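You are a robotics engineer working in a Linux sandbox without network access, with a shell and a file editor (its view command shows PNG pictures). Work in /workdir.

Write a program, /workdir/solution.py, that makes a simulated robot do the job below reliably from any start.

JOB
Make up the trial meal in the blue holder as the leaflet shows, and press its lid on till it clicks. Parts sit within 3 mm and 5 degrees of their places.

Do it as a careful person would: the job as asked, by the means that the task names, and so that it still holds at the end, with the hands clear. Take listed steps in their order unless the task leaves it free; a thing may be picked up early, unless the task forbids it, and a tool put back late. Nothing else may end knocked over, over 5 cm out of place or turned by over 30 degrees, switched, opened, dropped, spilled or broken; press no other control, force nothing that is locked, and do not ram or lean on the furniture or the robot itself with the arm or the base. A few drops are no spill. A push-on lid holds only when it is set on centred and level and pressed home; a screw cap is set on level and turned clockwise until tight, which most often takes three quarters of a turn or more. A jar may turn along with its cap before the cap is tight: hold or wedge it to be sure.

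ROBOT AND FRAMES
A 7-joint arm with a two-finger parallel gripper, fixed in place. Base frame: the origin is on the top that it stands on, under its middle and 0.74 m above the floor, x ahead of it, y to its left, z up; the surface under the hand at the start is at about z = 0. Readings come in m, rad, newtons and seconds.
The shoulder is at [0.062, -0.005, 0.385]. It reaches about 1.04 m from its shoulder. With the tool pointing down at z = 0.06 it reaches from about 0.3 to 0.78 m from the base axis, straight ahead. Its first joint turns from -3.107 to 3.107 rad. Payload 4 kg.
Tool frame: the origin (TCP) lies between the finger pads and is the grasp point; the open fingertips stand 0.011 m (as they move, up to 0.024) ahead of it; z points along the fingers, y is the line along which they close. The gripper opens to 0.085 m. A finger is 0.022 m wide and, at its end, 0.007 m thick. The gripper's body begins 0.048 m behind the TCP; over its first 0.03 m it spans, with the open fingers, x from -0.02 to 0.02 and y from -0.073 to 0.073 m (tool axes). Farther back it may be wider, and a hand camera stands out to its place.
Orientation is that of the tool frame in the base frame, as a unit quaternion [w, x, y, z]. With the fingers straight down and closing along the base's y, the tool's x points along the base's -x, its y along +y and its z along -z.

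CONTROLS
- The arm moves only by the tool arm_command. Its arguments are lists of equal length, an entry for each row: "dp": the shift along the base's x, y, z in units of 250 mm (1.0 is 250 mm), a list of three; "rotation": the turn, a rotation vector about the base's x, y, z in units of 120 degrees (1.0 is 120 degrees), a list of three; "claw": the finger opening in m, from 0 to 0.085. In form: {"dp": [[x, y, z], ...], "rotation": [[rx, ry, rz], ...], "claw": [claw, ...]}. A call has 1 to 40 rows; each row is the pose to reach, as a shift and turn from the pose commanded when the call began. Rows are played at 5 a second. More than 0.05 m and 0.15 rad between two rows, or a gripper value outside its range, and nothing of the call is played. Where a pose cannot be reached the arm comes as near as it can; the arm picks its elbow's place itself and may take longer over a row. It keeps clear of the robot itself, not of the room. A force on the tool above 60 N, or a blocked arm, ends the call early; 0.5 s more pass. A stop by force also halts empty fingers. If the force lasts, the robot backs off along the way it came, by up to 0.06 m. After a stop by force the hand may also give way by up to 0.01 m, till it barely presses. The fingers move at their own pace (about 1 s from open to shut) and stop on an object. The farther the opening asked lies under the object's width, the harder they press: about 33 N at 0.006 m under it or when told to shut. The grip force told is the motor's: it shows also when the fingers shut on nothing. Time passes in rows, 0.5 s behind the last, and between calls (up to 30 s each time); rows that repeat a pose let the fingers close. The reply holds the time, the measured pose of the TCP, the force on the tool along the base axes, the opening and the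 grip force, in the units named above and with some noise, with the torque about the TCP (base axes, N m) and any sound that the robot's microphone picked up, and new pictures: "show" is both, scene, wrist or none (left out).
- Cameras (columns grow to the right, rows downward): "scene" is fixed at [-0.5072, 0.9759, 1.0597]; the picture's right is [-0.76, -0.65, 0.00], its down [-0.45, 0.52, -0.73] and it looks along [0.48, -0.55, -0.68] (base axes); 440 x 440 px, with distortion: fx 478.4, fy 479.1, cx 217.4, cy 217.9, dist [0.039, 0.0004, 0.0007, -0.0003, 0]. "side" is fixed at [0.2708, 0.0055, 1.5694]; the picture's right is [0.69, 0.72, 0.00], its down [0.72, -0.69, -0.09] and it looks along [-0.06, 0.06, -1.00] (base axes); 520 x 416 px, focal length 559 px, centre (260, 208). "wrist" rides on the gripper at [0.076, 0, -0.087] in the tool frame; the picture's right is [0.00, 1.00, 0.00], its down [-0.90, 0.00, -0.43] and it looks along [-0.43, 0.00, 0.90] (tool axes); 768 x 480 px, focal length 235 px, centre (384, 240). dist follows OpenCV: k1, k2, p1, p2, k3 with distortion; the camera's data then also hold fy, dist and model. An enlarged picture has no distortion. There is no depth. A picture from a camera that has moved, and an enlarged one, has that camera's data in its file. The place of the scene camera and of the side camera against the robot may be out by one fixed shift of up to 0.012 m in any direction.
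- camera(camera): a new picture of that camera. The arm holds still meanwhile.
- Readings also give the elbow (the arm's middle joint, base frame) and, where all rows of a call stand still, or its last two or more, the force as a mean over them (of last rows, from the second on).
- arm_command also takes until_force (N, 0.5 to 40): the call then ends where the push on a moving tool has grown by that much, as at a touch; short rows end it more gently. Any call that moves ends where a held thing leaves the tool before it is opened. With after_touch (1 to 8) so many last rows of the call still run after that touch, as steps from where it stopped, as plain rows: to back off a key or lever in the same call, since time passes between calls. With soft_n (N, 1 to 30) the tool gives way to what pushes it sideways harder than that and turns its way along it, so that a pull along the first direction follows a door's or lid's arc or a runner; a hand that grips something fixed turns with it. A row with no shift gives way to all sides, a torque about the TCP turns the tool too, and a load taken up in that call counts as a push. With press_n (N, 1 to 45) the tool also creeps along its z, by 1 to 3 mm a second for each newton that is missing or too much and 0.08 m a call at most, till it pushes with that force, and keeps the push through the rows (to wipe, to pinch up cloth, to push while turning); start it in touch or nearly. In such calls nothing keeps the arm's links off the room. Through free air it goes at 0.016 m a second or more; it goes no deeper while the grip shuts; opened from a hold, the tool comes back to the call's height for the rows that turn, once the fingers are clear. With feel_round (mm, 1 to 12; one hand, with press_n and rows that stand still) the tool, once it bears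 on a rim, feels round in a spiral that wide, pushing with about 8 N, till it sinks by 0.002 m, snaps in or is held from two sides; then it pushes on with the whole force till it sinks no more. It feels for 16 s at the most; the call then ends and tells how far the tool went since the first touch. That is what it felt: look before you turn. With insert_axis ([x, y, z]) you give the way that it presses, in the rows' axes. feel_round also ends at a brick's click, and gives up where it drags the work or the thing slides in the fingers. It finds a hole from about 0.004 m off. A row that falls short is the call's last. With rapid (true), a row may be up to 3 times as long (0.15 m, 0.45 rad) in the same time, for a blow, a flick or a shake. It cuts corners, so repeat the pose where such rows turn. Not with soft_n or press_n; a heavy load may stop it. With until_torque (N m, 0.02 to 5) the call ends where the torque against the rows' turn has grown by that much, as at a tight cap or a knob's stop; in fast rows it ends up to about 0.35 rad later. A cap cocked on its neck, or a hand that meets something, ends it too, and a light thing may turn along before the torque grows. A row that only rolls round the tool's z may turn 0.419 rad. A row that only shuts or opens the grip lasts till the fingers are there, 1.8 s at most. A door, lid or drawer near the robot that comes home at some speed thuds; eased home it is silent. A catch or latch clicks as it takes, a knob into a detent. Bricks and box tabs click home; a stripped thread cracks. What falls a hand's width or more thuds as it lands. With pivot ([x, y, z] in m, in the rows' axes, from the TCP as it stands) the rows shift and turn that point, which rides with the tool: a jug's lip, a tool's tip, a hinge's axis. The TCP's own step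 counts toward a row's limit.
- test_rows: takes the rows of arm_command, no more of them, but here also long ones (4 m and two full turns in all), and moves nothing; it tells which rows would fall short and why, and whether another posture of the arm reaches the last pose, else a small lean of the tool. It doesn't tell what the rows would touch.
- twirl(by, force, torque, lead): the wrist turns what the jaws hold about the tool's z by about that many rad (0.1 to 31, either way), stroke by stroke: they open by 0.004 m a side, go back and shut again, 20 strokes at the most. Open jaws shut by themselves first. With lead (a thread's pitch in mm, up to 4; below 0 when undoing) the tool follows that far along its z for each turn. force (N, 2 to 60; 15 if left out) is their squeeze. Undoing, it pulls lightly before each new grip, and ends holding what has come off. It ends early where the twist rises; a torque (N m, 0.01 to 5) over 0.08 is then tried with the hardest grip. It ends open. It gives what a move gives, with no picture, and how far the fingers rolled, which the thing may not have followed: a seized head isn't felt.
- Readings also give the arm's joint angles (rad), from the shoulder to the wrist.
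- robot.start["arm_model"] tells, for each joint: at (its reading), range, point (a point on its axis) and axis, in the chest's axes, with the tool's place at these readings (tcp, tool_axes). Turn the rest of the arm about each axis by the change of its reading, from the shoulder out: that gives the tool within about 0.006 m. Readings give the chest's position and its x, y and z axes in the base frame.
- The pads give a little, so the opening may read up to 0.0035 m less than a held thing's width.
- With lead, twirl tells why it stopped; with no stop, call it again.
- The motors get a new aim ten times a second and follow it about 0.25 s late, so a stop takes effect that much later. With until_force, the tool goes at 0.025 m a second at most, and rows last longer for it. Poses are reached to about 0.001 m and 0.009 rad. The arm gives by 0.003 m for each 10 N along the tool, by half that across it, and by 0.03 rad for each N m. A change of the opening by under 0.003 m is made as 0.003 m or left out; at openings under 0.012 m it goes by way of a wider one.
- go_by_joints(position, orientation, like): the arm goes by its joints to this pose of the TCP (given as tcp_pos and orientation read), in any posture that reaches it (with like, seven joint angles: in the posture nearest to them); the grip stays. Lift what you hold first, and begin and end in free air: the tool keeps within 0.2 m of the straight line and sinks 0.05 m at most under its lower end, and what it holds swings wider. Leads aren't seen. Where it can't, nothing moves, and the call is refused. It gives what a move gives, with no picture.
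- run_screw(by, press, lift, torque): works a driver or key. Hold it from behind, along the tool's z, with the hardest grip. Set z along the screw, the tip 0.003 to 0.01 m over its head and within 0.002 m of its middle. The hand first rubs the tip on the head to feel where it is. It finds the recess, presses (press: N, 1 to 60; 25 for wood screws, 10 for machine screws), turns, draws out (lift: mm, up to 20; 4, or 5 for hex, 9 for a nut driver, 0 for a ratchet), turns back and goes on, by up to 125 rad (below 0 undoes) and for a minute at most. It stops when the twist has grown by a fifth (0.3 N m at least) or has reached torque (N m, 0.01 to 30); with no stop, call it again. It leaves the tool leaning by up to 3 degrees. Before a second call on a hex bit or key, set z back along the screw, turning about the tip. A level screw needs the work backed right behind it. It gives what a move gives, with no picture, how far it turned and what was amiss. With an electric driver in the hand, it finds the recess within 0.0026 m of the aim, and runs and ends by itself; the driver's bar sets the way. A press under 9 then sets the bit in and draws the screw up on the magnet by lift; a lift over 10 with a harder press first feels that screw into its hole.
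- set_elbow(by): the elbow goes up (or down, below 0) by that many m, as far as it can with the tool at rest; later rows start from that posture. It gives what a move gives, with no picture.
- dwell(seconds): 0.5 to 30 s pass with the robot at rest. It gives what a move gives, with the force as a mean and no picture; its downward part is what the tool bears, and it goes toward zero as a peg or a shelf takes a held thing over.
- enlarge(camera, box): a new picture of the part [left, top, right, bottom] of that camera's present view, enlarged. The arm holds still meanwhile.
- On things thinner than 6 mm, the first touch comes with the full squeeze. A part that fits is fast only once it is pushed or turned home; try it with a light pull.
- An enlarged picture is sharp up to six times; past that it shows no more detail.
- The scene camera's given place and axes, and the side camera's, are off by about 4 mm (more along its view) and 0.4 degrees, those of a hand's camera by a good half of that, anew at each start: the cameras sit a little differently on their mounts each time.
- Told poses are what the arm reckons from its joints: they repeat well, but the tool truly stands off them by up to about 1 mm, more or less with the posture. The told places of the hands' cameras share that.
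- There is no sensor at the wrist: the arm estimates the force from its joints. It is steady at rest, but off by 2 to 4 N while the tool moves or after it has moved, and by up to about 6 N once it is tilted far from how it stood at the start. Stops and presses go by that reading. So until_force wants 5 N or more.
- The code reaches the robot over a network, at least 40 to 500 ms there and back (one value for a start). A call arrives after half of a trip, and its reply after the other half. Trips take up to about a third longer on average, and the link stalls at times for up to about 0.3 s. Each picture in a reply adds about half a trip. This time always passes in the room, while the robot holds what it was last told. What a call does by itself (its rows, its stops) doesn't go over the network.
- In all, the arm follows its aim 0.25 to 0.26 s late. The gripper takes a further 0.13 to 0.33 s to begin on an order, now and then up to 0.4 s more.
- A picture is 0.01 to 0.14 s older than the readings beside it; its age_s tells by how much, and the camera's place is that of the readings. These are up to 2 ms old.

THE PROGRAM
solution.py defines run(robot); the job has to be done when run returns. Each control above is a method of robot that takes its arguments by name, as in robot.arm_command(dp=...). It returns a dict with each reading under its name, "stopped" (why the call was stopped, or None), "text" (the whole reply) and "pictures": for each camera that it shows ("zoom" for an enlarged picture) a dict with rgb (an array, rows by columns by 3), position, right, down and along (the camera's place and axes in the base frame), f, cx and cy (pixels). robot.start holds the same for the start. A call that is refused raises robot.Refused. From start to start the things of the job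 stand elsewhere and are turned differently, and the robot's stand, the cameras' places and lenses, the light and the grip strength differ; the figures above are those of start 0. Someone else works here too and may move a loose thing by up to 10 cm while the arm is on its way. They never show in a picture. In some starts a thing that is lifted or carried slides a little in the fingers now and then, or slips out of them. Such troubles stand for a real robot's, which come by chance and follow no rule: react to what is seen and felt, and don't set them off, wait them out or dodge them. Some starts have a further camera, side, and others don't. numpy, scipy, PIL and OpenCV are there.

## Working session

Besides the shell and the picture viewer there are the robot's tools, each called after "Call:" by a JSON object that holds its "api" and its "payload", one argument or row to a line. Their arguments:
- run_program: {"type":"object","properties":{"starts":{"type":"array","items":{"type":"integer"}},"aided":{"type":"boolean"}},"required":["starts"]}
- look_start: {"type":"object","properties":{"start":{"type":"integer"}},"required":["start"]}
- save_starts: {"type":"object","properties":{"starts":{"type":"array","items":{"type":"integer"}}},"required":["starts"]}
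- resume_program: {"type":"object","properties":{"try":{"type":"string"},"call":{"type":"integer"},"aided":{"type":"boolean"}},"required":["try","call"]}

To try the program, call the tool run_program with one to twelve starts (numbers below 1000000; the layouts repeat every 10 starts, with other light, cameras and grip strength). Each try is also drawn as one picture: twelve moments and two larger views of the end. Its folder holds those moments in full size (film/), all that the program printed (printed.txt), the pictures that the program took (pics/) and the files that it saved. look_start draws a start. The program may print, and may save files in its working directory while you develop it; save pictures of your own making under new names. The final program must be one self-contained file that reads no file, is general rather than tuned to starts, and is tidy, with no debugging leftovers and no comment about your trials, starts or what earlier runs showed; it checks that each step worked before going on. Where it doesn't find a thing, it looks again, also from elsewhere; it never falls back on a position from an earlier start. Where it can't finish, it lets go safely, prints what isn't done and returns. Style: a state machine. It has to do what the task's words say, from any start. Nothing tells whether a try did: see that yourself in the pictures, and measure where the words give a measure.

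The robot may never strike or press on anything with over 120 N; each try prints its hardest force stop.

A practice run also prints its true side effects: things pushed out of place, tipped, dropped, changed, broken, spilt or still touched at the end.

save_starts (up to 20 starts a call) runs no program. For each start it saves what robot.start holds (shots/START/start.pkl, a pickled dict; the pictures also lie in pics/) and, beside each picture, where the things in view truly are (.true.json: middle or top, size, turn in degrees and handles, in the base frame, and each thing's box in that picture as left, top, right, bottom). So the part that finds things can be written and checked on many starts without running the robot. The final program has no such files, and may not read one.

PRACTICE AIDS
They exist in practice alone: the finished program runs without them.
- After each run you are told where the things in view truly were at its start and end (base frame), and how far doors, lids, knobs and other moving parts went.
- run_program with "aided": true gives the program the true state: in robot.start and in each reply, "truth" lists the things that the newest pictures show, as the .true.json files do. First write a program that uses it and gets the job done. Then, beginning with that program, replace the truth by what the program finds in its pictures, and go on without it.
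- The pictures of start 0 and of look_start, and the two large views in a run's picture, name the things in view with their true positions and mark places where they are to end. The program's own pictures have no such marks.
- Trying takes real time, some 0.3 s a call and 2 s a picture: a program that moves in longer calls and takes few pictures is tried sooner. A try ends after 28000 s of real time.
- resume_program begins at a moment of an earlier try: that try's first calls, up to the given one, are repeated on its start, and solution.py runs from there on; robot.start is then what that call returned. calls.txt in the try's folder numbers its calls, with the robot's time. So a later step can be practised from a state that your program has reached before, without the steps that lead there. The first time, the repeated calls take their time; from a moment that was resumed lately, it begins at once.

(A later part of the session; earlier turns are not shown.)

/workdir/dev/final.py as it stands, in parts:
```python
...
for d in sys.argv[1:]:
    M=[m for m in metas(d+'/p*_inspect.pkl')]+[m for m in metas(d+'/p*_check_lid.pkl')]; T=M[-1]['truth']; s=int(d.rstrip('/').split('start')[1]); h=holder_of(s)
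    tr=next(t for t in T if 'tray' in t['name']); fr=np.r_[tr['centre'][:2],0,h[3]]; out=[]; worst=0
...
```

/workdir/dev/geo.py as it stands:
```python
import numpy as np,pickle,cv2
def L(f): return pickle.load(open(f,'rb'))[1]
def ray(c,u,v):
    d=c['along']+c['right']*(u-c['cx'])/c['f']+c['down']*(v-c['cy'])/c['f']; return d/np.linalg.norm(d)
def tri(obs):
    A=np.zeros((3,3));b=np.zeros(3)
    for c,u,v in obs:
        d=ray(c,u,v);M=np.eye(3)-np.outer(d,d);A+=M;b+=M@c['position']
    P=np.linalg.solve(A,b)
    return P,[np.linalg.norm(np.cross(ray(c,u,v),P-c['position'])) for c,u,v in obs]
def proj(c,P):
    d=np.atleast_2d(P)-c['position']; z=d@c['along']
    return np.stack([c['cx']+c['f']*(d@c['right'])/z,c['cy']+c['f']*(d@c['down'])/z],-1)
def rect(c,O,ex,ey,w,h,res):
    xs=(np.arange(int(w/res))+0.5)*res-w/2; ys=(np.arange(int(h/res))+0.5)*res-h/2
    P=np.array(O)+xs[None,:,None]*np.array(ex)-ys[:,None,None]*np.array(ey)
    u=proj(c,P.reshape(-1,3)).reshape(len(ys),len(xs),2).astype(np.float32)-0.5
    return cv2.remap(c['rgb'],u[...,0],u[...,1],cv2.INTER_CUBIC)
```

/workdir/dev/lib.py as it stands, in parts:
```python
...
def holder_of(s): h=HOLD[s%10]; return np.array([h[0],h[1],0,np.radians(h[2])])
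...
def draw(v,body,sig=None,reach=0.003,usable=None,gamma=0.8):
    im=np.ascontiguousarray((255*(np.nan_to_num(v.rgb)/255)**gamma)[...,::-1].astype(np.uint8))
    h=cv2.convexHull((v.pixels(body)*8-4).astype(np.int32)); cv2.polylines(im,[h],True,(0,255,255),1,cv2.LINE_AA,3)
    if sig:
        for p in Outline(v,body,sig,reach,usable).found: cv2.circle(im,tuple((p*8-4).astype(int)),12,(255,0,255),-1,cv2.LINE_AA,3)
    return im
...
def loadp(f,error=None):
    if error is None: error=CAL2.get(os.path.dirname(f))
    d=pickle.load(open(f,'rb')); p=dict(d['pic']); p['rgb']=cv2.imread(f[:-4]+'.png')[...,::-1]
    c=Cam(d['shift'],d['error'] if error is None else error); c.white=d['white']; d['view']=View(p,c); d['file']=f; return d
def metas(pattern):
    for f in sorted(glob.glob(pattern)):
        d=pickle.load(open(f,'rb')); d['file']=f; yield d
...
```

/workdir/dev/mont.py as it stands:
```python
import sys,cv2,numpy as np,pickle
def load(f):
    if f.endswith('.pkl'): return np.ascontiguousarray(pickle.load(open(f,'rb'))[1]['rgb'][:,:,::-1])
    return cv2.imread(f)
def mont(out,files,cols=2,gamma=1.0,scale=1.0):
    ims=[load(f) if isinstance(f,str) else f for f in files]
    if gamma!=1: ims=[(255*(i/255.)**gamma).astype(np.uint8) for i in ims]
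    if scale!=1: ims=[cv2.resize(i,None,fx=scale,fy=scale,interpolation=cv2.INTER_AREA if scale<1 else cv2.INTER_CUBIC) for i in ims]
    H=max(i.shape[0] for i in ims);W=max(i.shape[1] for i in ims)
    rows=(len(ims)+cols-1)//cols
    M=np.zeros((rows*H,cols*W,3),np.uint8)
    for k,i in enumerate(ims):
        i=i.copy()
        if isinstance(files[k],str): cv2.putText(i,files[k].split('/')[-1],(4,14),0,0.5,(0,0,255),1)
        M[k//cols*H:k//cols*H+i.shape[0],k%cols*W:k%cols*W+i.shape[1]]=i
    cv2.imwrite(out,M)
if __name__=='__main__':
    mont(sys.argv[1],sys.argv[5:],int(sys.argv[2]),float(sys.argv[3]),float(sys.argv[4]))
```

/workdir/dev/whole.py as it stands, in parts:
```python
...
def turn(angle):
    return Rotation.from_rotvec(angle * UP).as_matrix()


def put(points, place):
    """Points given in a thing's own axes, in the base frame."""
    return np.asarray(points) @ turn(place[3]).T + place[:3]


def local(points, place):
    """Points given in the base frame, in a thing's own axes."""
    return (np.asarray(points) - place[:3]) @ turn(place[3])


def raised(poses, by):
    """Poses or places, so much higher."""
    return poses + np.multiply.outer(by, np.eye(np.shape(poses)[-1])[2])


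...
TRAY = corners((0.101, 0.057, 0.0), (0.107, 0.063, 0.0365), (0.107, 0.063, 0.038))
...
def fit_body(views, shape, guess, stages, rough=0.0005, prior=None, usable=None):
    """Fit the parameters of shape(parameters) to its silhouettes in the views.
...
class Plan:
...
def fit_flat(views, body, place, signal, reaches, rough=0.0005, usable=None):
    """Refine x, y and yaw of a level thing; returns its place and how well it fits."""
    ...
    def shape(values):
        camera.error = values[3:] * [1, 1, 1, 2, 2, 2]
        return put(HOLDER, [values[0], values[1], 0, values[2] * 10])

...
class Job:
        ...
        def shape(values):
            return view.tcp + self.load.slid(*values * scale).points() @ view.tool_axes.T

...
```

```bash
cd /workdir; cat > dev/a7.py <<'E'
from lib import *
ims=[]
for d in sys.argv[1:]:
  for m in list(metas(d+'/p*_inspect.pkl'))[::3]:
    v=loadp(m['file'])['view']; t=next(t for t in m['truth'] if 'tray' in t['name']); h=holder_of(int(d[-2:])); out=[]
    g=raised(h,0.008); a,f=fit_flat([v],TRAY,g,'dark',(0.005,0.002)); out.append(((a[:3]-t['centre'])@turn(h[3])*1000)[:2].round(1).tolist()+[round(f,2)])
    for r in (0.002,0.0012):
        b,f=fit_flat([v],TRAY,a,'colour',(r,)); out.append(((b[:3]-t['centre'])@turn(h[3])*1000)[:2].round(1).tolist()+[round(f,2)])
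    vals,f=fit_body([v],lambda q:put(TRAY+np.sign(TRAY)*[q[3],q[4],0],[q[0],q[1],0.008,q[2]*10]),[a[0],a[1],a[3]/10,0,0],[('dark',0.002)])
    print(m['file'][14:22],'eye',(local(v.eye,h)*1000).round(0),out,'grow',(vals[3:]*1000).round(1))
    if len(ims)<2 and m['t']>(900 if len(ims) else 300): ims.append(draw(v,put(TRAY,a),'dark',0.002))
cv2.imwrite('v/a.png',np.hstack([np.pad(i,((0,480-i.shape[0]),(0,0),(0,0))) for i in ims]))
E
python3 dev/a7.py runs/016_start40 runs/016_start41 | sed 's/np.float64//g'
```

```text
40/p0065 eye [-19.  21. 277.] [[-0.7, -1.2, (0.97)], [-0.9, -1.3, (0.98)], [-0.9, -1.3, (1.0)]] grow [-0.4 -0.3]
40/p0124 eye [-19.  20. 278.] [[-0.5, -1.2, (1.0)], [-0.8, -1.3, (0.99)], [-0.8, -1.3, (1.0)]] grow [-0.3 -0.3]
40/p0170 eye [-20.  20. 278.] [[-0.7, -1.3, (0.98)], [-1.0, -1.4, (1.0)], [-1.0, -1.3, (1.0)]] grow [-0.3 -0.2]
40/p0219 eye [-20.  21. 277.] [[-0.8, -1.1, (0.94)], [-1.0, -1.2, (0.98)], [-1.0, -1.2, (1.0)]] grow [-0.4 -0.3]
40/p0273 eye [-20.  19. 279.] [[-0.5, -1.3, (0.98)], [-0.7, -1.4, (0.99)], [-0.7, -1.4, (1.0)]] grow [-0.4 -0.3]
40/p0361 eye [-20.  20. 278.] [[-0.9, -1.4, (0.97)], [-1.1, -1.5, (0.99)], [-1.1, -1.5, (1.0)]] grow [-0.4 -0.3]
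40/p0482 eye [-20.  20. 278.] [[-0.9, -1.2, (0.94)], [-1.1, -1.3, (0.99)], [-1.2, -1.3, (1.0)]] grow [-0.4 -0.3]
40/p0545 eye [ -3.  -2. 278.] [[-0.5, -0.6, (0.89)], [-0.5, -0.6, (1.0)], [-0.5, -0.6, (1.0)]] grow [-0.4 -0.3]
40/p0595 eye [ -1.  -1. 278.] [[-0.1, -0.7, (1.0)], [-0.1, -0.7, (0.98)], [-0.1, -0.7, (1.0)]] grow [-0.4 -0.3]
41/p0064 eye [ -1.  -3. 317.] [[0.9, -0.7, (0.92)], [0.7, -0.6, (0.98)], [0.7, -0.7, (1.0)]] grow [ 0.4 -0.2]
41/p0116 eye [  1.  -3. 317.] [[0.4, -0.0, (0.8)], [0.6, 0.1, (0.84)], [0.2, -0.0, (1.0)]] grow [ 0.8 -0.1]
41/p0192 eye [  2.  30. 317.] [[1.8, 0.1, (0.81)], [1.6, -0.0, (0.84)], [1.6, -0.0, (0.99)]] grow [ 0.9 -0.1]
41/p0278 eye [  3.  31. 316.] [[1.8, 0.2, (0.82)], [1.7, 0.0, (0.83)], [1.6, 0.0, (0.99)]] grow [0.9 0. ]
41/p0322 eye [  1.  31. 317.] [[1.7, 0.3, (0.81)], [1.5, 0.1, (0.83)], [1.5, 0.1, (0.99)]] grow [ 0.9 -0.1]
41/p0384 eye [  1.  31. 316.] [[1.6, 0.1, (0.89)], [1.4, -0.0, (0.96)], [1.4, -0.0, (1.0)]] grow [ 0.8 -0. ]
41/p0449 eye [  2.  31. 316.] [[1.5, 0.3, (0.89)], [1.4, 0.2, (1.0)], [1.4, 0.2, (1.0)]] grow [ 0.8 -0.1]
41/p0513 eye [  2.  31. 317.] [[1.9, -0.1, (0.9)], [1.8, -0.2, (0.92)], [1.7, -0.2, (1.0)]] grow [ 0.8 -0.1]
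41/p0595 eye [  1.  30. 317.] [[1.5, -0.0, (0.9)], [1.4, -0.2, (0.92)], [1.4, -0.1, (1.0)]] grow [ 0.8 -0.1]
41/p0649 eye [ -0.  -2. 316.] [[1.5, -0.3, (1.0)], [1.1, -0.3, (1.0)], [1.3, -0.3, (1.0)]] grow [ 0.5 -0.2]
41/p0698 eye [ -1.  -3. 317.] [[1.4, -0.2, (0.99)], [1.0, -0.2, (1.0)], [1.2, -0.2, (1.0)]] grow [ 0.5 -0.2]
```

View /workdir/v/a.png

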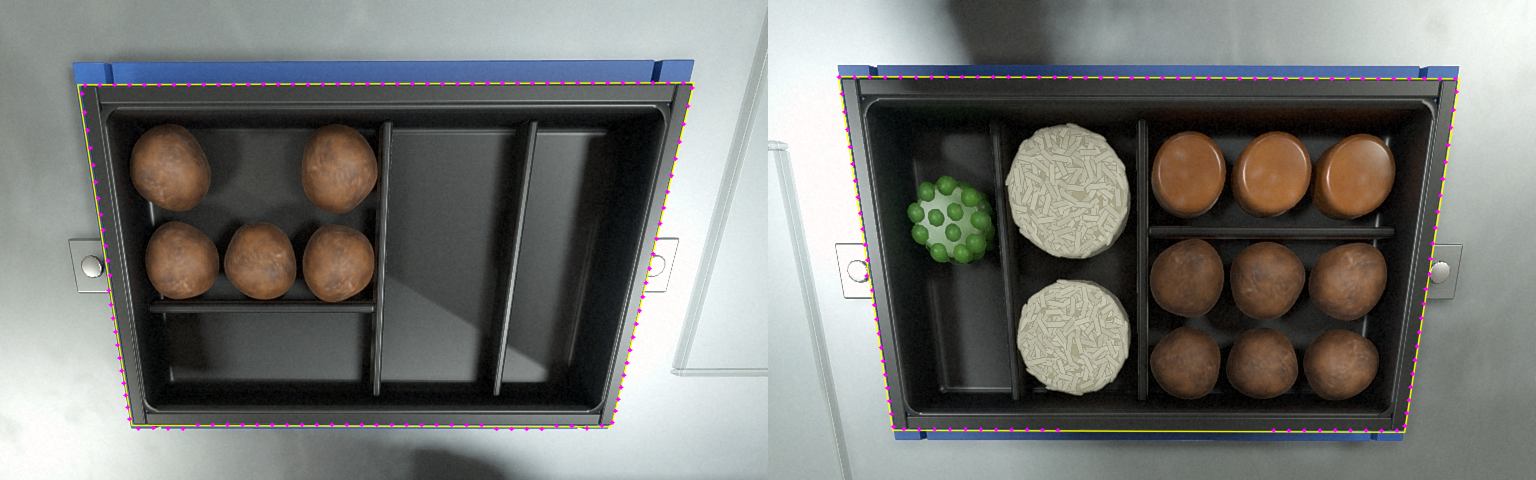

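```bash
cd /workdir; ls; ls src dev runs; wc -l src/*; cat dev/build.sh
```

```text
__pycache__
dev
pics
runs
shots
solution.py
src
src_v1
start0
v
dev:
a1.py
a2.py
a3.py
a4.py
a5.py
a6.py
a7.py
build.sh
c1.py
cal.pkl
cal2.pkl
d1.py
d2.py
d3.py
e1.py
e2.py
explib.py
fake.py
final.py
geo.py
grips.py
hooks.py
lib.py
m1.py
m2.py
mats.pkl
meta.py
mk_mats.py
mont.py
p0.py
p1.py
recal.py
s1.py
sh.sh
t1.py
t10.py
t11.py
t12.py
t13.py
t14.py
t15.py
t16.py
t17.py
t18.py
t19.py
t2.py
t3.py
t4.py
t5.py
t6.py
t7.py
t8.py
t9.py
top.py
whole.py

runs:
002_start3
003_start0
004_start3
005_start4
006_start3
007_start3
008_start3
009_start2
010_start20
010_start21
010_start22
010_start23
010_start24
010_start25
010_start26
010_start27
010_start28
010_start29
011_start8
012_start8
013_start30
014_start30
014_start31
015_start32
015_start33
015_start34
015_start35
015_start36
015_start37
015_start38
015_start39
016_start40
016_start41
017_start40
018_start40
019_start40

src:
1_head.py
2_things.py
3_vision.py
4_find.py
5_motion.py
6_plan.py
7_job.py
   88 src/1_head.py
  108 src/2_things.py
  218 src/3_vision.py
  272 src/4_find.py
  242 src/5_motion.py
  237 src/6_plan.py
  496 src/7_job.py
 1661 total
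#!/bin/bash
# dev build (with hooks, and optionally an experiment file) or final build
cd /workdir
join() { for f in src/[0-9]*.py; do cat $f; [ $f != src/7_job.py ] && echo && echo; done | cat -s | awk 'NF==0{b++; next} {if(b){print ""; if($0 ~ /^(def |class |@|# ---)/ && prev !~ /^# ---/ || prev ~ /^    / && $0 ~ /^[A-Z#]/) print ""}; b=0; print; prev=$0}'; }
if [ "$1" = final ]; then join > solution.py; else
{ join; cat dev/hooks.py; [ -n "$1" ] && cat $1; } > solution.py; fi
python3 -m py_compile solution.py && wc -l solution.py
```

```bash
cd /workdir; cat src/1_head.py src/2_things.py
```

```text
"""Make up the trial meal in the blue holder and press its lid on.

All lengths are in metres.  A pose of the hand is [x, y, z, heading, lean]: the heading points
from the fingers to the hand camera, and a positive lean tips the wrist that way.  A flat thing
has a place [x, y, z, yaw]; the tray's own axes are u (to the right, facing the leaflet) and v
(towards the leaflet).
"""
import itertools
from collections import Counter
from contextlib import suppress
from dataclasses import dataclass, field, replace

import cv2
import numpy as np
from scipy import ndimage
from scipy.optimize import linear_sum_assignment
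from scipy.spatial.transform import Rotation

UP = np.array([0.0, 0.0, 1.0])


# ---------------------------------------------------------------------------------- geometry

def wrap(angle):
    return (angle + np.pi) % (2 * np.pi) - np.pi


def turn(angle):
    return Rotation.from_rotvec(angle * UP).as_matrix()


def put(points, place):
    """Points given in a thing's own axes, in the base frame."""
    return np.asarray(points) @ turn(place[3]).T + place[:3]


def local(points, place):
    """Points given in the base frame, in a thing's own axes."""
    return (np.asarray(points) - place[:3]) @ turn(place[3])


def raised(poses, by):
    """Poses or places, so much higher."""
    return poses + np.multiply.outer(by, np.eye(np.shape(poses)[-1])[2])


def corners(*layers):
    """Corners of level rectangles, each given as (half length, half width, height)."""
    return np.array([(i * a, j * b, z) for a, b, z in layers
                     for i, j in ((-1, -1), (1, -1), (1, 1), (-1, 1))])


def rings(*layers, count=32):
    """Points on level circles, each given as (radius, height)."""
    angles = np.arange(count) * 2 * np.pi / count
    return np.array([(r * np.cos(a), r * np.sin(a), z) for r, z in layers for a in angles])


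def around(centre, half):
    """Corners of a flat box round a point."""
    return corners((half, half, -0.012), (half, half, 0.012)) + centre


def apart(a, b):
    """Distance as seen from above."""
    return np.linalg.norm(np.asarray(a)[..., :2] - np.asarray(b)[..., :2], axis=-1)


class Solid:
    """An obstacle: a box, blown up sideways by a radius and then all round by a skin."""

    def __init__(self, centre, half, axes=np.eye(3), radius=0.0, skin=0.0):
        self.centre, self.half, self.axes = np.array(centre), half, axes
        self.radius, self.skin = radius, skin
        self.top = centre[2] + np.abs(axes[2]) @ half + skin + radius * (axes[2, 2] < 1)

    @classmethod
    def block(cls, place, u, v, top, margin=0.0):
        """The block that spans the ranges u and v of a thing's axes, up to a height in it."""
        half = (np.ptp(u) / 2, np.ptp(v) / 2, top + margin)
        return cls(put((np.mean(u), np.mean(v), 0), place), half, turn(place[3]), margin)

    def distance(self, points):
        x, y, z = np.moveaxis(np.abs((points - self.centre) @ self.axes) - self.half, -1, 0)
        flat = np.hypot(x.clip(0), y.clip(0)) + np.maximum(x, y).clip(None, 0) - self.radius
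        return np.hypot(flat.clip(0), z.clip(0)) + np.maximum(flat, z).clip(None, 0) - self.skin


# ------------------------------------------------------------------------ the things of the job

HOLDER = corners((0.118, 0.074, 0.0), (0.118, 0.074, 0.0207))
HOLDER_FLOOR, HOLDER_TOP = 0.008, 0.023
TRAY = corners((0.101, 0.057, 0.0), (0.107, 0.063, 0.0365), (0.107, 0.063, 0.038))
TRAY_FLOOR, TRAY_RIM, DIVIDER_TOP = 0.004, 0.038, 0.0205
TRAY_INSIDE = (0.099, 0.055)
DIVIDERS = [((0.001, 0.005), (-0.055, 0.055)), ((0.057, 0.061), (-0.055, 0.055)),
            ((-0.099, 0.001), (-0.017, -0.013))]
LID = corners((0.1105, 0.0665, 0.0), (0.1105, 0.0665, 0.008))
LID_RIM = corners((0.1098, 0.0658, 0.004))      # the middle of the band that its skirt shows as
LID_HANDLE, LID_PLATE, LID_TOP = (0.045, 0.011), 0.009, 0.025
LID_SEAT = 0.031            # height of a closed lid's lower edge over the tray's foot
LEAFLET_WIDTH, LEAFLET_LENGTH, LEAFLET_LEAN = 0.42, 0.30, np.radians(30)
WORK_AREA = (0.64, 0.48)    # how far from the holder, along u and v, parts are looked for
MAT_TOP = 0.01


@dataclass(eq=False)
class Food:
    name: str
    signal: str         # the picture signal in which it stands out
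    body: np.ndarray    # points on its surface, about the middle of its foot
    width: float        # the opening at which the pads begin to press on it
    squeeze: float      # newtons that hold it without a dent
    bites: tuple        # how far under its top the fingertips may take it, the surest first
    bounce: float       # how much a fall speaks against a way to put it down, for each metre
    slots: list         # its places (u, v) in the tray, in an order that leaves the fingers room

    @property
    def radius(self):
        return self.body[:, 0].max()

    @property
    def height(self):
        return self.body[:, 2].max()


SPHERE = rings(*[(0.015 * np.sin(a), 0.015 - 0.015 * np.cos(a))
                 for a in np.linspace(0, np.pi, 13)], count=24)
PELLET = rings((0.015, 0.0), (0.014, 0.0175), (0.0125, 0.019))
DISC = rings((0.0235, 0.0), (0.0235, 0.022), (0.022, 0.024))
LUMP = rings((0.013, 0.0), (0.0155, 0.003), (0.0155, 0.019), (0.013, 0.022))
COLUMNS = (-0.0823, -0.0157, -0.049)
MEATBALL = Food("meatball", "red", SPHERE, 0.030, 9.0, (0.020, 0.017, 0.014), 2000,
                [(u, v) for v in (0.004, 0.038) for u in COLUMNS])
GRAVY = Food("gravy pellet", "red", PELLET, 0.0283, 4.3, (0.010, 0.0085, 0.007), 900,
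             [(u, -0.036) for u in COLUMNS])
RICE = Food("rice portion", "grain", DISC, 0.0453, 4.3, (0.011, 0.009, 0.007), 900,
            [(0.031, -0.0272), (0.031, 0.0272)])
PEAS = Food("pea portion", "green", LUMP, 0.0319, 4.3, (0.011, 0.0095, 0.008), 900,
            [(0.080, -0.0363), (0.080, 0.0363), (0.080, 0.0)])
RECIPE = (MEATBALL, GRAVY, RICE, PEAS)      # in the leaflet's order


@dataclass(eq=False)
class Piece:
    """One portion of food where it was last seen."""
    food: Food
    foot: np.ndarray
    score: float = 1.0          # how plainly it showed
    tilt: tuple = (0.0, 0.0)    # rotation vector about the base's x and y
    sure: bool = False          # whether its shape has told which food it is
    failures: int = 0           # how often it could not be taken

    @property
    def middle(self):
        return self.foot + UP * self.food.height / 2

    def may_be(self, food):
        return self.food is food or self.food.signal == food.signal and not self.sure

    def solid(self):
        radius, half = self.food.radius, self.food.height / 2
        if self.food is MEATBALL:
            return Solid(self.foot, (0, 0, half), skin=radius + 0.0015)
        return Solid(self.middle, (0, 0, half), radius=radius, skin=0.0015)


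def walls(place, inside, outside, top, margin):
    (a, b), (c, d) = inside, outside
    spans = [((-c, -a), (-d, d)), ((a, c), (-d, d)), ((-c, c), (-d, -b)), ((-c, c), (b, d))]
    return [Solid.block(place, u, v, top, margin) for u, v in spans]


def holder_solids(place):
    return walls(place, (0.103, 0.059), HOLDER[:, :2].max(0), HOLDER_TOP, 0.002)


def tray_solids(place):
    return (walls(place, TRAY_INSIDE, TRAY[:, :2].max(0), TRAY_RIM, 0.002)
            + [Solid.block(place, u, v, DIVIDER_TOP, 0.002) for u, v in DIVIDERS]
            + [Solid(place[:3], (*TRAY_INSIDE, TRAY_FLOOR + 0.001), turn(place[3]))])


def lid_solids(place):
    return [Solid(place[:3], (*LID[:, :2].max(0), LID_PLATE + 0.001), turn(place[3]), 0.002),
            Solid(place[:3], (*LID_HANDLE, LID_TOP + 0.002), turn(place[3]), 0.003)]


def leaflet_solids(place):
    axes = turn(place[3]) @ Rotation.from_rotvec([-LEAFLET_LEAN, 0, 0]).as_matrix()
    side = LEAFLET_WIDTH / 2
    board = Solid(place[:3] + axes @ [0, 0.003, LEAFLET_LENGTH / 2],
                  (side, 0.003, LEAFLET_LENGTH / 2 + 0.012), axes, 0.012)
    return [board, Solid.block(place, (-side, side), (0.0, 0.17), 0.006, 0.005)]
```

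```bash
cd /workdir; cat src/5_motion.py src/6_plan.py
```

```text
# ------------------------------------------------------------------------------------- motion

SHOULDER = np.array([0.06, 0.0, 0.385])
UPPER_ARM, FOREARM, HAND_LENGTH = 0.4208, 0.3143, 0.3095
OPEN, PAD_GIVE = 0.085, 0.000145     # widest opening; how far the pads give for each newton
STAND = corners((0.11, 0.17, 0.07), (0.11, 0.17, 0.10)) + [0.01, 0.04, 0]
ROBOT = [Solid((0.01, 0.04, 0.085), (0.11, 0.17, 0.021), radius=0.006),     # plate of the stand
         Solid((0.01, 0.0, 0.0), (0, 0, 0.07), radius=0.115),               # its pedestal
         Solid((0.06, 0.0, 0.2), (0, 0, 0.25), radius=0.07),                # the arm's foot
         Solid((-0.045, 0.175, 0.5), (0, 0, 0.4), radius=0.045)]            # the mast


class Trouble(Exception):
    """A step did not go as it should."""


def tip(width):
    """How far the fingertips stand ahead of the TCP at this opening."""
    return np.sqrt(0.05715 ** 2 - (width / 2 - 0.006) ** 2) - 0.03315


def hand_balls(width):
    """Balls (x, y, z, radius) in tool axes that stand for the hand at this opening."""
    pad, end = width / 2, tip(width)
    finger = [(x, pad + y, end - z, 0.0) for x in np.linspace(-0.011, 0.011, 7)
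              for y, z in ((0, 0), (0.0065, 0), (0.0132, 0.010), (0.0132, 0.020))]
    side = finger + [(0, pad + 0.008, end - 0.028, 0.012), (0, pad + 0.020, end - 0.046, 0.016),
                     (0, pad / 2 + 0.036, -0.052, 0.020), (0, 0.050, -0.076, 0.022),
                     (0, 0.018, -0.068, 0.022), (0.045, 0.022, -0.157, 0.038)]
    middle = [(0, 0, -0.112, 0.042), (-0.030, 0, -0.102, 0.030), (0.082, 0, -0.092, 0.021),
              (0.066, 0, -0.120, 0.028), (0, 0, -0.17, 0.05), (0, 0, -0.23, 0.05),
              (0, 0, -0.30, 0.058)]
    return np.array(side + [(x, -y, z, r) for x, y, z, r in side] + middle)


def hand_axes(poses):
    """The tool's axes, as columns, at these poses."""
    heading, lean = np.asarray(poses)[..., 3], np.asarray(poses)[..., 4]
    ch, sh, cl, sl = np.cos(heading), np.sin(heading), np.cos(lean), np.sin(lean)
    rows = ((ch * cl, sh, -ch * sl), (sh * cl, -ch, -sh * sl), (-sl, 0 * sl, -cl))
    return np.stack([np.stack(row, -1) for row in rows], -2)


def polar(poses):
    """Poses as bearing and distance from the arm's axis, height, roll against the bearing, lean."""
    x, y, z, heading, lean = np.moveaxis(np.asarray(poses), -1, 0)
    bearing = np.arctan2(y, x - SHOULDER[0])
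    return np.stack([bearing, np.hypot(y, x - SHOULDER[0]), z, wrap(heading - bearing), lean], -1)


def unpolar(states):
    bearing, distance, z, roll, lean = np.moveaxis(np.asarray(states), -1, 0)
    return np.stack([SHOULDER[0] + distance * np.cos(bearing), distance * np.sin(bearing), z,
                     bearing + roll, lean], -1)


def poses_with(tool_point, targets, headings, leans):
    """All poses, for the given headings and leans, that bring a tool point to a target."""
    targets = np.reshape(targets, (-1, 3))
    which, heading, lean = (a.ravel() for a in np.meshgrid(range(len(targets)), headings, leans))
    poses = np.c_[targets[which], heading, lean]
    poses[:, :3] -= hand_axes(poses) @ tool_point
    return poses


def posture(poses):
    """Joint angles for these poses with the elbow upright (rough, where the hand leans aside)."""
    fingers = hand_axes(poses)[..., 2]
    x, y, z = np.moveaxis(poses[..., :3] - HAND_LENGTH * fingers - SHOULDER, -1, 0)
    bearing, span = np.arctan2(y, x), np.sqrt(x * x + y * y + z * z)
    elbow = np.arccos(((span ** 2 - UPPER_ARM ** 2 - FOREARM ** 2)
                       / (2 * UPPER_ARM * FOREARM)).clip(-1, 1))
    shoulder = np.arccos(z / span) - np.arctan2(FOREARM * np.sin(elbow),
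                                                UPPER_ARM + FOREARM * np.cos(elbow))
    outward = fingers[..., 0] * np.cos(bearing) + fingers[..., 1] * np.sin(bearing)
    wrist = np.pi / 2 + np.arctan2(-fingers[..., 2], outward) - shoulder - elbow
    zero = 0 * bearing
    return np.stack([bearing, shoulder, zero, elbow, zero, wrist, wrap(poses[..., 3] - bearing)], -1)


def reachable(poses, spare=0.0):
    """Whether the arm gets to these poses, with so many radians to spare at its joints."""
    _, _, _, elbow, _, wrist, roll = np.moveaxis(posture(poses), -1, 0)
    return ((elbow > 0.22 + 2 * spare) & (elbow < 2.51 - spare) & (np.abs(wrist) < 2.0 - spare)
            & (np.maximum(np.abs(roll), np.abs(polar(poses)[..., 3])) < 2.8 - spare))


def clearance(poses, balls, solids):
    """Least distance of the balls, riding with the tool, from the table and the solids."""
    points = poses[..., None, :3] + balls[:, :3] @ np.swapaxes(hand_axes(poses), -1, -2)
    gaps = points[..., 2] - balls[:, 3]
    lowest = gaps.reshape(-1, len(balls)).min(0, initial=np.inf)
    for solid in solids:
        low = lowest < solid.top + 0.02
        gaps[..., low] = np.minimum(gaps[..., low],
                                    solid.distance(points[..., low, :]) - balls[low, 3])
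    return gaps.min(-1)


def rows_through(stations, step=0.036):
    """Poses a row apart along polar stations, with a gentle start and stop."""
    stations = np.array(stations)
    legs = np.diff(stations, axis=0)
    sweep = legs[:, 0] * np.maximum(stations[1:, 1], stations[:-1, 1])
    shifts = np.linalg.norm([sweep, legs[:, 1], legs[:, 2]], axis=0) / step
    turns = np.maximum(np.hypot(legs[:, 0] + legs[:, 3], legs[:, 4]), np.abs(legs[:, 0])) / 0.125
    marks = np.r_[0, np.cumsum(np.maximum(shifts, turns) + 1e-6)]
    count = np.arange(1, np.ceil(marks[-1]) + 3)
    pace = np.minimum(np.minimum(count, count[::-1]) / 3 + 0.1, 1).cumsum()
    return unpolar(np.array([np.interp(pace / pace[-1] * marks[-1], marks, column)
                             for column in stations.T]).T)


def route(start, goal, balls, solids):
    """Rows of the shortest way found from start to goal that keeps the balls off the solids."""
    a, b = polar(start), polar(goal)
    needed = min(0.004, clearance(np.array([start, goal]), balls, solids).min() - 0.001)
    ways = [[a, b]] + [[a, a + swing, b + swing, b]
                       for swing in np.outer([-0.25, -0.12, 0.12, 0.25], np.eye(5)[0])]
    for distance, rise in itertools.product((None, 0.3, 0.38, 0.48), (0, 0.05, 0.12, 0.22, 0.32)):
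        def via(state, roll=None):
            return np.array([state[0], distance or state[1], max(state[2], min(a[2], b[2]) + rise),
                             state[3] if roll is None else roll, state[4]])

        ways += [[a, via(a), b], [a, via(b), b], [a, via((a + b) / 2), b], [a, via(a), via(b), b],
                 [a, via(a, b[3]), b], [a, via(b, a[3]), b], [a, via(a), via(b, a[3]), via(b), b],
                 [a, via(a), via(a, b[3]), via(b), b]]
    for way in sorted(ways, key=lambda way: len(rows_through(way, 0.02))
                      + 60 * max(state[2] for state in way) + len(way)):
        rows = rows_through(way, 0.015)
        if (reachable(rows) | ~reachable(start)).all() \
                and clearance(rows, balls, solids).min() >= needed:
            return rows_through(way)
    return None


class Arm:
    """Plays poses as rows, and keeps track of the pose that is commanded."""

    def __init__(self, robot):
        self.robot, self.claw, self.reading = robot, OPEN, robot.start
        self.stiffness, self.clicked = 4500.0, False    # of the grip, in N/m; whether a click was heard
        self.take_measured()

    def take_measured(self):
        self.at, self.axes = self.tcp, rotation_of(self.reading)

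    @property
    def tcp(self):
        return np.array(self.reading["tcp_pos"])

    @property
    def pose(self):
        heading = np.arctan2(self.axes[0, 1], -self.axes[1, 1])
        return np.r_[self.at, heading, np.arcsin(-self.axes[2, 0])]

    @property
    def holds(self):
        return self.reading["grip_force"] > 1.0 and self.reading["gripper_width"] > 0.002

    def play(self, poses, **options):
        """Play the poses; returns why the robot stopped early, or None."""
        poses, self.clicked = np.array(poses), False
        while len(poses):
            axes = hand_axes(poses[:40])
            turns = Rotation.from_matrix(axes @ self.axes.T).as_rotvec()
            count = np.r_[np.linalg.norm(turns, axis=1) > 2.8, True].argmax()
            self.reading = self.robot.arm_command(
                dp=((poses[:count, :3] - self.at) / 0.25).tolist(),
                rotation=(turns[:count] / np.radians(120)).tolist(),
                claw=[float(self.claw)] * count, **options)
            self.at, self.axes, poses = poses[count - 1, :3], axes[count - 1], poses[count:]
            self.clicked |= any(sound in str(self.reading.get("heard")) for sound in ("snap", "click"))
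            if self.reading["stopped"] or "out of reach" in self.reading["text"]:
                self.take_measured()
                return self.reading["stopped"] or "out of reach"
        return None

    def follow(self, rows, exact=False):
        """Play rows through free air, and make sure that the hand has got to the last."""
        goal = rows[-1]
        for _ in range(3):
            stopped = self.play(list(rows) + [goal])
            if stopped:
                raise Trouble(stopped)
            turned = Rotation.from_matrix(rotation_of(self.reading) @ self.axes.T).magnitude()
            miss = max(np.linalg.norm(self.tcp - self.at), turned / 15)
            if miss < (0.0006 if exact else 0.002):
                return
            self.play([goal])
            self.take_measured()
            rows = self.line(goal)
        if miss > 0.003:
            raise Trouble("the hand does not get to its pose")

    def line(self, goal, step=0.02):
        return rows_through([polar(self.pose), polar(goal)], step)

    def rise(self, by):
        self.follow(self.line(raised(self.pose, by)))

    def touch(self, goal, force=6.0, step=0.005):
        """Go to the goal slowly; returns whether the hand met something on the way."""
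        start = self.pose
        count = int(np.linalg.norm(goal[:3] - start[:3]) / step) + 1
        change = np.r_[goal[:3] - start[:3], wrap(goal[3:] - start[3:])]
        stopped = self.play([start + change * k / count for k in range(1, count + 1)],
                            until_force=force)
        if stopped and "left the tool" in stopped:
            raise Trouble(stopped)
        return bool(stopped)

    def grip(self, width):
        """Drive the fingers to this opening; returns the opening and the force they then have."""
        self.claw = width
        for _ in range(3):
            if not self.play([self.pose] * 3):
                break
        return self.reading["gripper_width"], self.reading["grip_force"]

    def hold(self, width, force):
        """Close on a thing of this width with about this force; returns whether it is held."""
        opening, force = self.grip(width - force * (1 / self.stiffness + PAD_GIVE))
        if not self.holds:
            opening, force = self.grip(self.claw - 0.003)
        if self.holds and opening - self.claw > 0.002:
            self.stiffness = force / (opening - self.claw)
        return self.holds

    def straighten(self):
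        """Bring the elbow back upright, with the hand where it is."""
        pose = self.pose
        quaternion = np.roll(Rotation.from_matrix(hand_axes(pose)).as_quat(), 1)
        try:
            self.reading = self.robot.go_by_joints(position=pose[:3].tolist(),
                                                   orientation=quaternion.tolist(),
                                                   like=posture(pose).tolist())
        except self.robot.Refused:
            return
        self.take_measured()


# -------------------------------------------------------------------------------------- plans

HEADINGS = np.radians(np.arange(0, 360, 15))
LEANS = np.radians([0, 4, 8, 12, 16, 20, 25, -6, -12, -18, -24])
FEW_LEANS = np.radians([0, 12, -12, 25, -24])
DROPS = np.r_[np.arange(0.0005, 0.016, 0.001), np.arange(0.017, 0.04, 0.003)]
LET_GO = 0.0035     # how much wider than a piece the fingers open to let it go
PUSH_COST = 11.0    # what speaks against putting a piece down beside its slot and pushing it there
# Ways to push, as opening, tool point, heading against the push, and lean: with the pad of one
# open finger, or with the edge of the shut fingers.
PUSHERS = ([(width, (0, side * width / 2, tip(width)), -side * np.pi / 2, lean)
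            for lean in FEW_LEANS for width in (OPEN, 0.070) for side in (1, -1)]
           + [(0.0, (side * 0.011, 0, tip(0.0)), (side < 0) * np.pi, lean)
              for lean in FEW_LEANS for side in (1, -1) if side * lean <= 0])
DOUBTFUL = 0.027    # a piece that scored less may not be there


@dataclass
class Load:
    """What the hand holds."""
    body: np.ndarray    # its points in its own axes
    foot: np.ndarray    # the origin of these, in tool axes
    yaw: float = 0.0    # against the hand's heading
    lean: float = 0.0   # of the hand, at which it is level

    @classmethod
    def taken(cls, body, place, pose):
        return cls(body, (place[:3] - pose[:3]) @ hand_axes(pose), place[3] - pose[3], pose[4])

    def slid(self, x, z=0.0, pitch=0.0):
        return replace(self, foot=self.foot + [x, 0, z], lean=self.lean + pitch)

    def points(self):
        """Its points in tool axes."""
        return self.body @ turn(self.yaw).T @ hand_axes([0, 0, 0, 0, self.lean]) + self.foot

    def balls(self):
        points = self.points()
        if len(points) < 16:
            points = np.concatenate([a + np.outer([0, 0.25, 0.5, 0.75], b - a)
                                     for a, b in zip(points, np.roll(points, 1, 0))])
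        return np.pad(points[::len(points) // 49 + 1], ((0, 0), (0, 1)))

    def pose_for(self, place):
        """The hand's pose at which it stands level at this place."""
        return poses_with(self.foot, place[:3], [place[3] - self.yaw], [self.lean])[0]


def camera_pixels(poses, points):
    """Where the points show in the hand camera's whole picture at these poses."""
    ahead = ((points - poses[..., None, :3]) @ hand_axes(poses) - CAMERA_AT) @ CAMERA_AXES.T
    return CAMERA_SIZE / 2 + CAMERA_FOCAL * ahead[..., :2] / ahead[..., 2:].clip(1e-3)


def strain(poses):
    """What speaks against poses for the arm's sake."""
    return 0.6 * np.abs(polar(poses)[..., 3]) + 2 * ~reachable(poses, 0.1)


@dataclass
class Scene:
    """What is known of the table, and the poses that can be chosen on it."""
    holder: np.ndarray = None
    leaflet: np.ndarray = None
    tray: np.ndarray = None
    lid: np.ndarray = None
    table: Plan = None
    mats: list = field(default_factory=list)
    loose: list = field(default_factory=list)       # pieces on the table
    inside: list = field(default_factory=list)      # pieces in the seated tray

    def solids(self, but=None):
        solids = ROBOT + self.mats + [piece.solid() for piece in self.loose + self.inside
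                                      if piece is not but and piece.score > DOUBTFUL]
        for place, solids_of in ((self.holder, holder_solids), (self.leaflet, leaflet_solids),
                                 (self.tray, tray_solids), (self.lid, lid_solids)):
            if place is not None and place is not but:
                solids = solids + solids_of(place)
        return solids

    def near(self, point, but=None):
        return [solid for solid in self.solids(but)
                if solid.distance(point + np.outer([0, 0.15], UP)).min() < 0.15]

    def blinds(self):
        """What hides parts of the table from above."""
        foot = rings((0.07, 0.1), (0.07, 0.3), count=8) + SHOULDER * [1, 1, 0]
        return [STAND, foot, leaflet_face(self.leaflet, 0.006)]

    def in_holder(self, piece):
        return (np.abs(local(piece.foot, self.holder)[:2]) < HOLDER[:, :2].max(0) - 0.005).all()

    def filling(self, food):
        """Each slot of a food, with the piece in the tray that belongs there or None."""
        frame = np.r_[(self.tray[:3] + raised(self.holder, HOLDER_FLOOR)[:3]) / 2, self.tray[3]]
        slots = put(np.c_[food.slots, [TRAY_FLOOR] * len(food.slots)], frame)
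        pieces = [piece for piece in self.inside if piece.food is food]
        costs = [apart(slots, piece.foot).clip(0, 0.005) + 1e-5 * np.arange(len(slots))
                 for piece in pieces]
        owners = {k: pieces[i] for i, k in zip(*linear_sum_assignment(np.reshape(costs, (-1, len(slots)))))}
        return [(slot, owners.get(k)) for k, slot in enumerate(slots)]

    def has_room(self, piece, feet, overlap):
        """Whether a piece would be clear of all else on these feet, but for so much overlap."""
        girth = rings((piece.food.radius - overlap, piece.food.height / 2), count=16)
        points = np.reshape(feet, (-1, 1, 3)) + girth
        return all(solid.distance(points).min() > 0 for solid in self.near(piece.foot, piece))

    def lies_flat(self, piece):
        """Whether a piece in the tray stands on its floor, and not on another or on a divider."""
        return piece.score > 0.45 and self.has_room(piece, piece.foot, 0.0045)

    def free_spot(self, radius, but=None):
        """A bare place on the table, in easy reach, for a thing of this radius."""
        plan = self.table
        room = cv2.distanceTransform(plain_table(plan).astype(np.uint8), cv2.DIST_L2, 5) * plan.cell
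        spots = plan.points[::4, ::4][room[::4, ::4] > radius + 0.005] * [1, 1, 0]
        spots = spots[(np.abs(apart(spots, SHOULDER) - 0.43) < 0.15) & (apart(spots, self.holder) > 0.13)]
        if len(spots) == 0:
            raise Trouble("there is no free spot on the table")
        gaps = np.min([solid.distance(spots + UP * 0.008) for solid in self.solids(but)], axis=0)
        return spots[(apart(spots, self.holder) - 20 * gaps.clip(None, radius + 0.035)).argmin()]

    def viewpoints(self, points, eye, now, balls):
        """Poses that have the points in the camera's sight, those with it nearest to eye first."""
        shifts = np.r_[[0 * UP], rings((0.03, 0), (0.07, 0), (0.13, 0), count=8)]
        eyes = eye + shifts + np.multiply.outer([0, 0.04, 0.09, 0.16], UP)[:, None]
        poses = poses_with(CAMERA_AT, eyes, HEADINGS[::2], LEANS)
        poses = poses[reachable(poses, 0.08)]
        pixels = camera_pixels(poses, points)
        poses = poses[((pixels > 6) & (pixels < (CAMERA_SIZE[0] - 6, FINGER_ROW))).all((1, 2))]
        eyes = poses[:, :3] + hand_axes(poses) @ CAMERA_AT
        rolls = polar(poses)[:, 3]
        cost = (30 * np.linalg.norm((eyes - eye) * [1, 1, 0.5], axis=1) + np.abs(poses[:, 4])
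                + 0.4 * np.abs(rolls) + 0.3 * np.abs(rolls - polar(now)[3])
                + 2 * (0.25 - posture(poses)[:, 1]).clip(0))
        solids, screens = self.solids(), ROBOT + leaflet_solids(self.leaflet)[:1]
        for k in np.argsort(cost)[:400]:
            sight = np.linspace(points.mean(0), eyes[k], 12)[2:]
            if min(screen.distance(sight).min() for screen in screens) > 0.012 \
                    and clearance(poses[k], balls, solids) > 0.015:
                yield poses[k]

    def release(self, piece, load, spot, drops=DROPS):
        """The best pose at which to let a piece go over a spot, and what speaks against it."""
        feet = spot + np.outer(drops - load.body[:, 2].min(), UP)
        poses = poses_with(load.foot, feet, self.holder[3] + HEADINGS, [load.lean])
        poses = poses[reachable(poses) & reachable(raised(poses, 0.04))]
        if len(poses) == 0:
            return None, np.inf
        room = clearance(poses, hand_balls(2 * piece.food.radius + LET_GO), self.near(spot, piece))
        cost = (piece.food.bounce * (poses[:, 2] - poses[:, 2].min()) + strain(poses)
                + 300 * (0.003 - room).clip(0) + np.where(room > 0, 0, np.inf))
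        return poses[cost.argmin()], cost.min()

    def push(self, piece, slot):
        """How to push a piece to its slot: first pose, last pose, opening; or None."""
        food, gap = piece.food, slot - piece.foot
        solids, best, least = self.near(piece.foot, piece), None, 600 * apart(slot, piece.foot) + 2
        for swerve in np.radians([0, 3, -3, 7, -7, 13, -13, 22, -22, 33, -33]):
            bearing = np.arctan2(gap[1], gap[0]) + swerve
            ahead, aside = turn(bearing).T[:2]
            way, miss = np.linspace(0, gap @ ahead, 6)[:, None] * ahead, 1000 * abs(gap @ aside)
            if miss > least or not self.has_room(piece, piece.foot + way[1:], 0.004):
                continue
            way[0] = -0.002 * ahead
            pads = np.array([piece.foot - food.radius * ahead + shift * aside + UP * (food.height - bite)
                             for shift in (0, 0.003, -0.003) for bite in food.bites])
            for width, point, heading, lean in PUSHERS:
                paths = poses_with(point, pads, [bearing + heading], [lean])
                paths = paths[:, None] + np.pad(way, ((0, 0), (0, 2)))
                if miss + abs(lean) > least or not reachable(np.r_[paths, raised(paths, 0.045)]).all():
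                    continue
                room = clearance(paths, hand_balls(width), solids).min(1)
                cost = (miss + abs(lean) + 0.1 * strain(paths).max(1) + 0.05 * np.arange(len(pads))
                        + 100 * (0.002 - room).clip(0) + np.where(room > 0, 0, np.inf))
                if cost.min() < least:
                    best, least = (*paths[cost.argmin(), [0, -1]], width), cost.min()
        return best

    def landing(self, piece, slot):
        """Where to let a piece go, over its slot or beside it, and what speaks against that."""
        food = piece.food
        scene = replace(self, inside=[other for other in self.inside if other is not piece])
        grasps = poses_with((0, 0, tip(2 * food.radius)), UP * (food.height - food.bites[-1]), [0], FEW_LEANS)

        def against(spot, drops):
            return min(scene.release(piece, Load.taken(food.body, np.zeros(4), grasp), spot, drops)[1]
                       + 4 * abs(grasp[4]) for grasp in grasps)

        best, least = slot, against(slot, DROPS)
        for offset, quarter in itertools.product(np.arange(0.008, 0.027, 0.003), range(4)):
            spot = put((offset, 0, 0), np.r_[slot, self.tray[3] + quarter * np.pi / 2])
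            if PUSH_COST < least and scene.has_room(Piece(food, spot), spot, 0.0025):
                cost = PUSH_COST + 100 * offset + against(spot, DROPS[:4])
                if cost < least and scene.push(Piece(food, spot), slot):
                    best, least = spot, cost
        return best, least - (best is not slot) * PUSH_COST

    def grasp(self, piece, spot, now):
        """The best way to take a piece that is to be let go over the spot: pose and opening."""
        food, width, best, least = piece.food, 2 * piece.food.radius, None, np.inf
        solids, headings = self.near(piece.foot, piece), self.holder[3] + HEADINGS
        if np.any(piece.tilt):      # the pads must come to its round side
            headings = np.arctan2(*piece.tilt[::-1]) + np.add.outer([-1.57, 1.57], [-0.2, 0, 0.2]).ravel()
        for lean, bite in itertools.product(LEANS, food.bites):
            own = 4 * abs(lean) + 400 * (food.bites[0] - bite)
            tips = piece.foot + UP * (food.height - bite)
            grasps = poses_with((0, 0, tip(width)), tips, headings, [lean])
            grasps = grasps[reachable(grasps) & reachable(raised(grasps, 0.06))]
            if len(grasps) == 0 or own > least:
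                continue
            own += self.release(piece, Load.taken(food.body, np.r_[piece.foot, 0], grasps[0]), spot)[1]
            above = clearance(raised(grasps, 0.055), hand_balls(width + 0.016), solids)
            for play in (0.016, 0.007):
                room = clearance(grasps, np.r_[hand_balls(width), hand_balls(width + play)], solids)
                room = np.minimum(room, above)
                cost = (min(own, 200) + 2 * (play < 0.01) + 200 * (0.005 - room).clip(0) + strain(grasps)
                        + 0.3 * np.abs(polar(grasps)[:, 3] - polar(now)[3]) + np.where(room > 0, 0, np.inf))
                if cost.min() < least:
                    best, least = (grasps[cost.argmin()], width + play), cost.min()
        return best

    def grasp_flat(self, body, place, grips, width, goals):
        """The best pose at which to take the tray or the lid, for one of the goals, or None.

        Each grip is a point of it for the fingertips, and a heading in its axes.
        """
        solids, balls, best, least = self.solids(place), hand_balls(width + 0.02), None, np.inf
        for (*point, heading), lean, goal in itertools.product(grips, LEANS, goals):
            grasp = poses_with((0, 0, tip(width)), put(point, place), [place[3] + heading], [lean])[0]
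            release = Load.taken(body, place, grasp).pose_for(goal)
            poses = np.array([grasp, release, raised(grasp, 0.06), raised(release, 0.05)])
            cost = strain(poses).sum() + 4 * abs(lean)
            if cost < least and reachable(poses).all() and clearance(poses, balls, solids).min() > 0:
                best, least = grasp, cost
        return best
```

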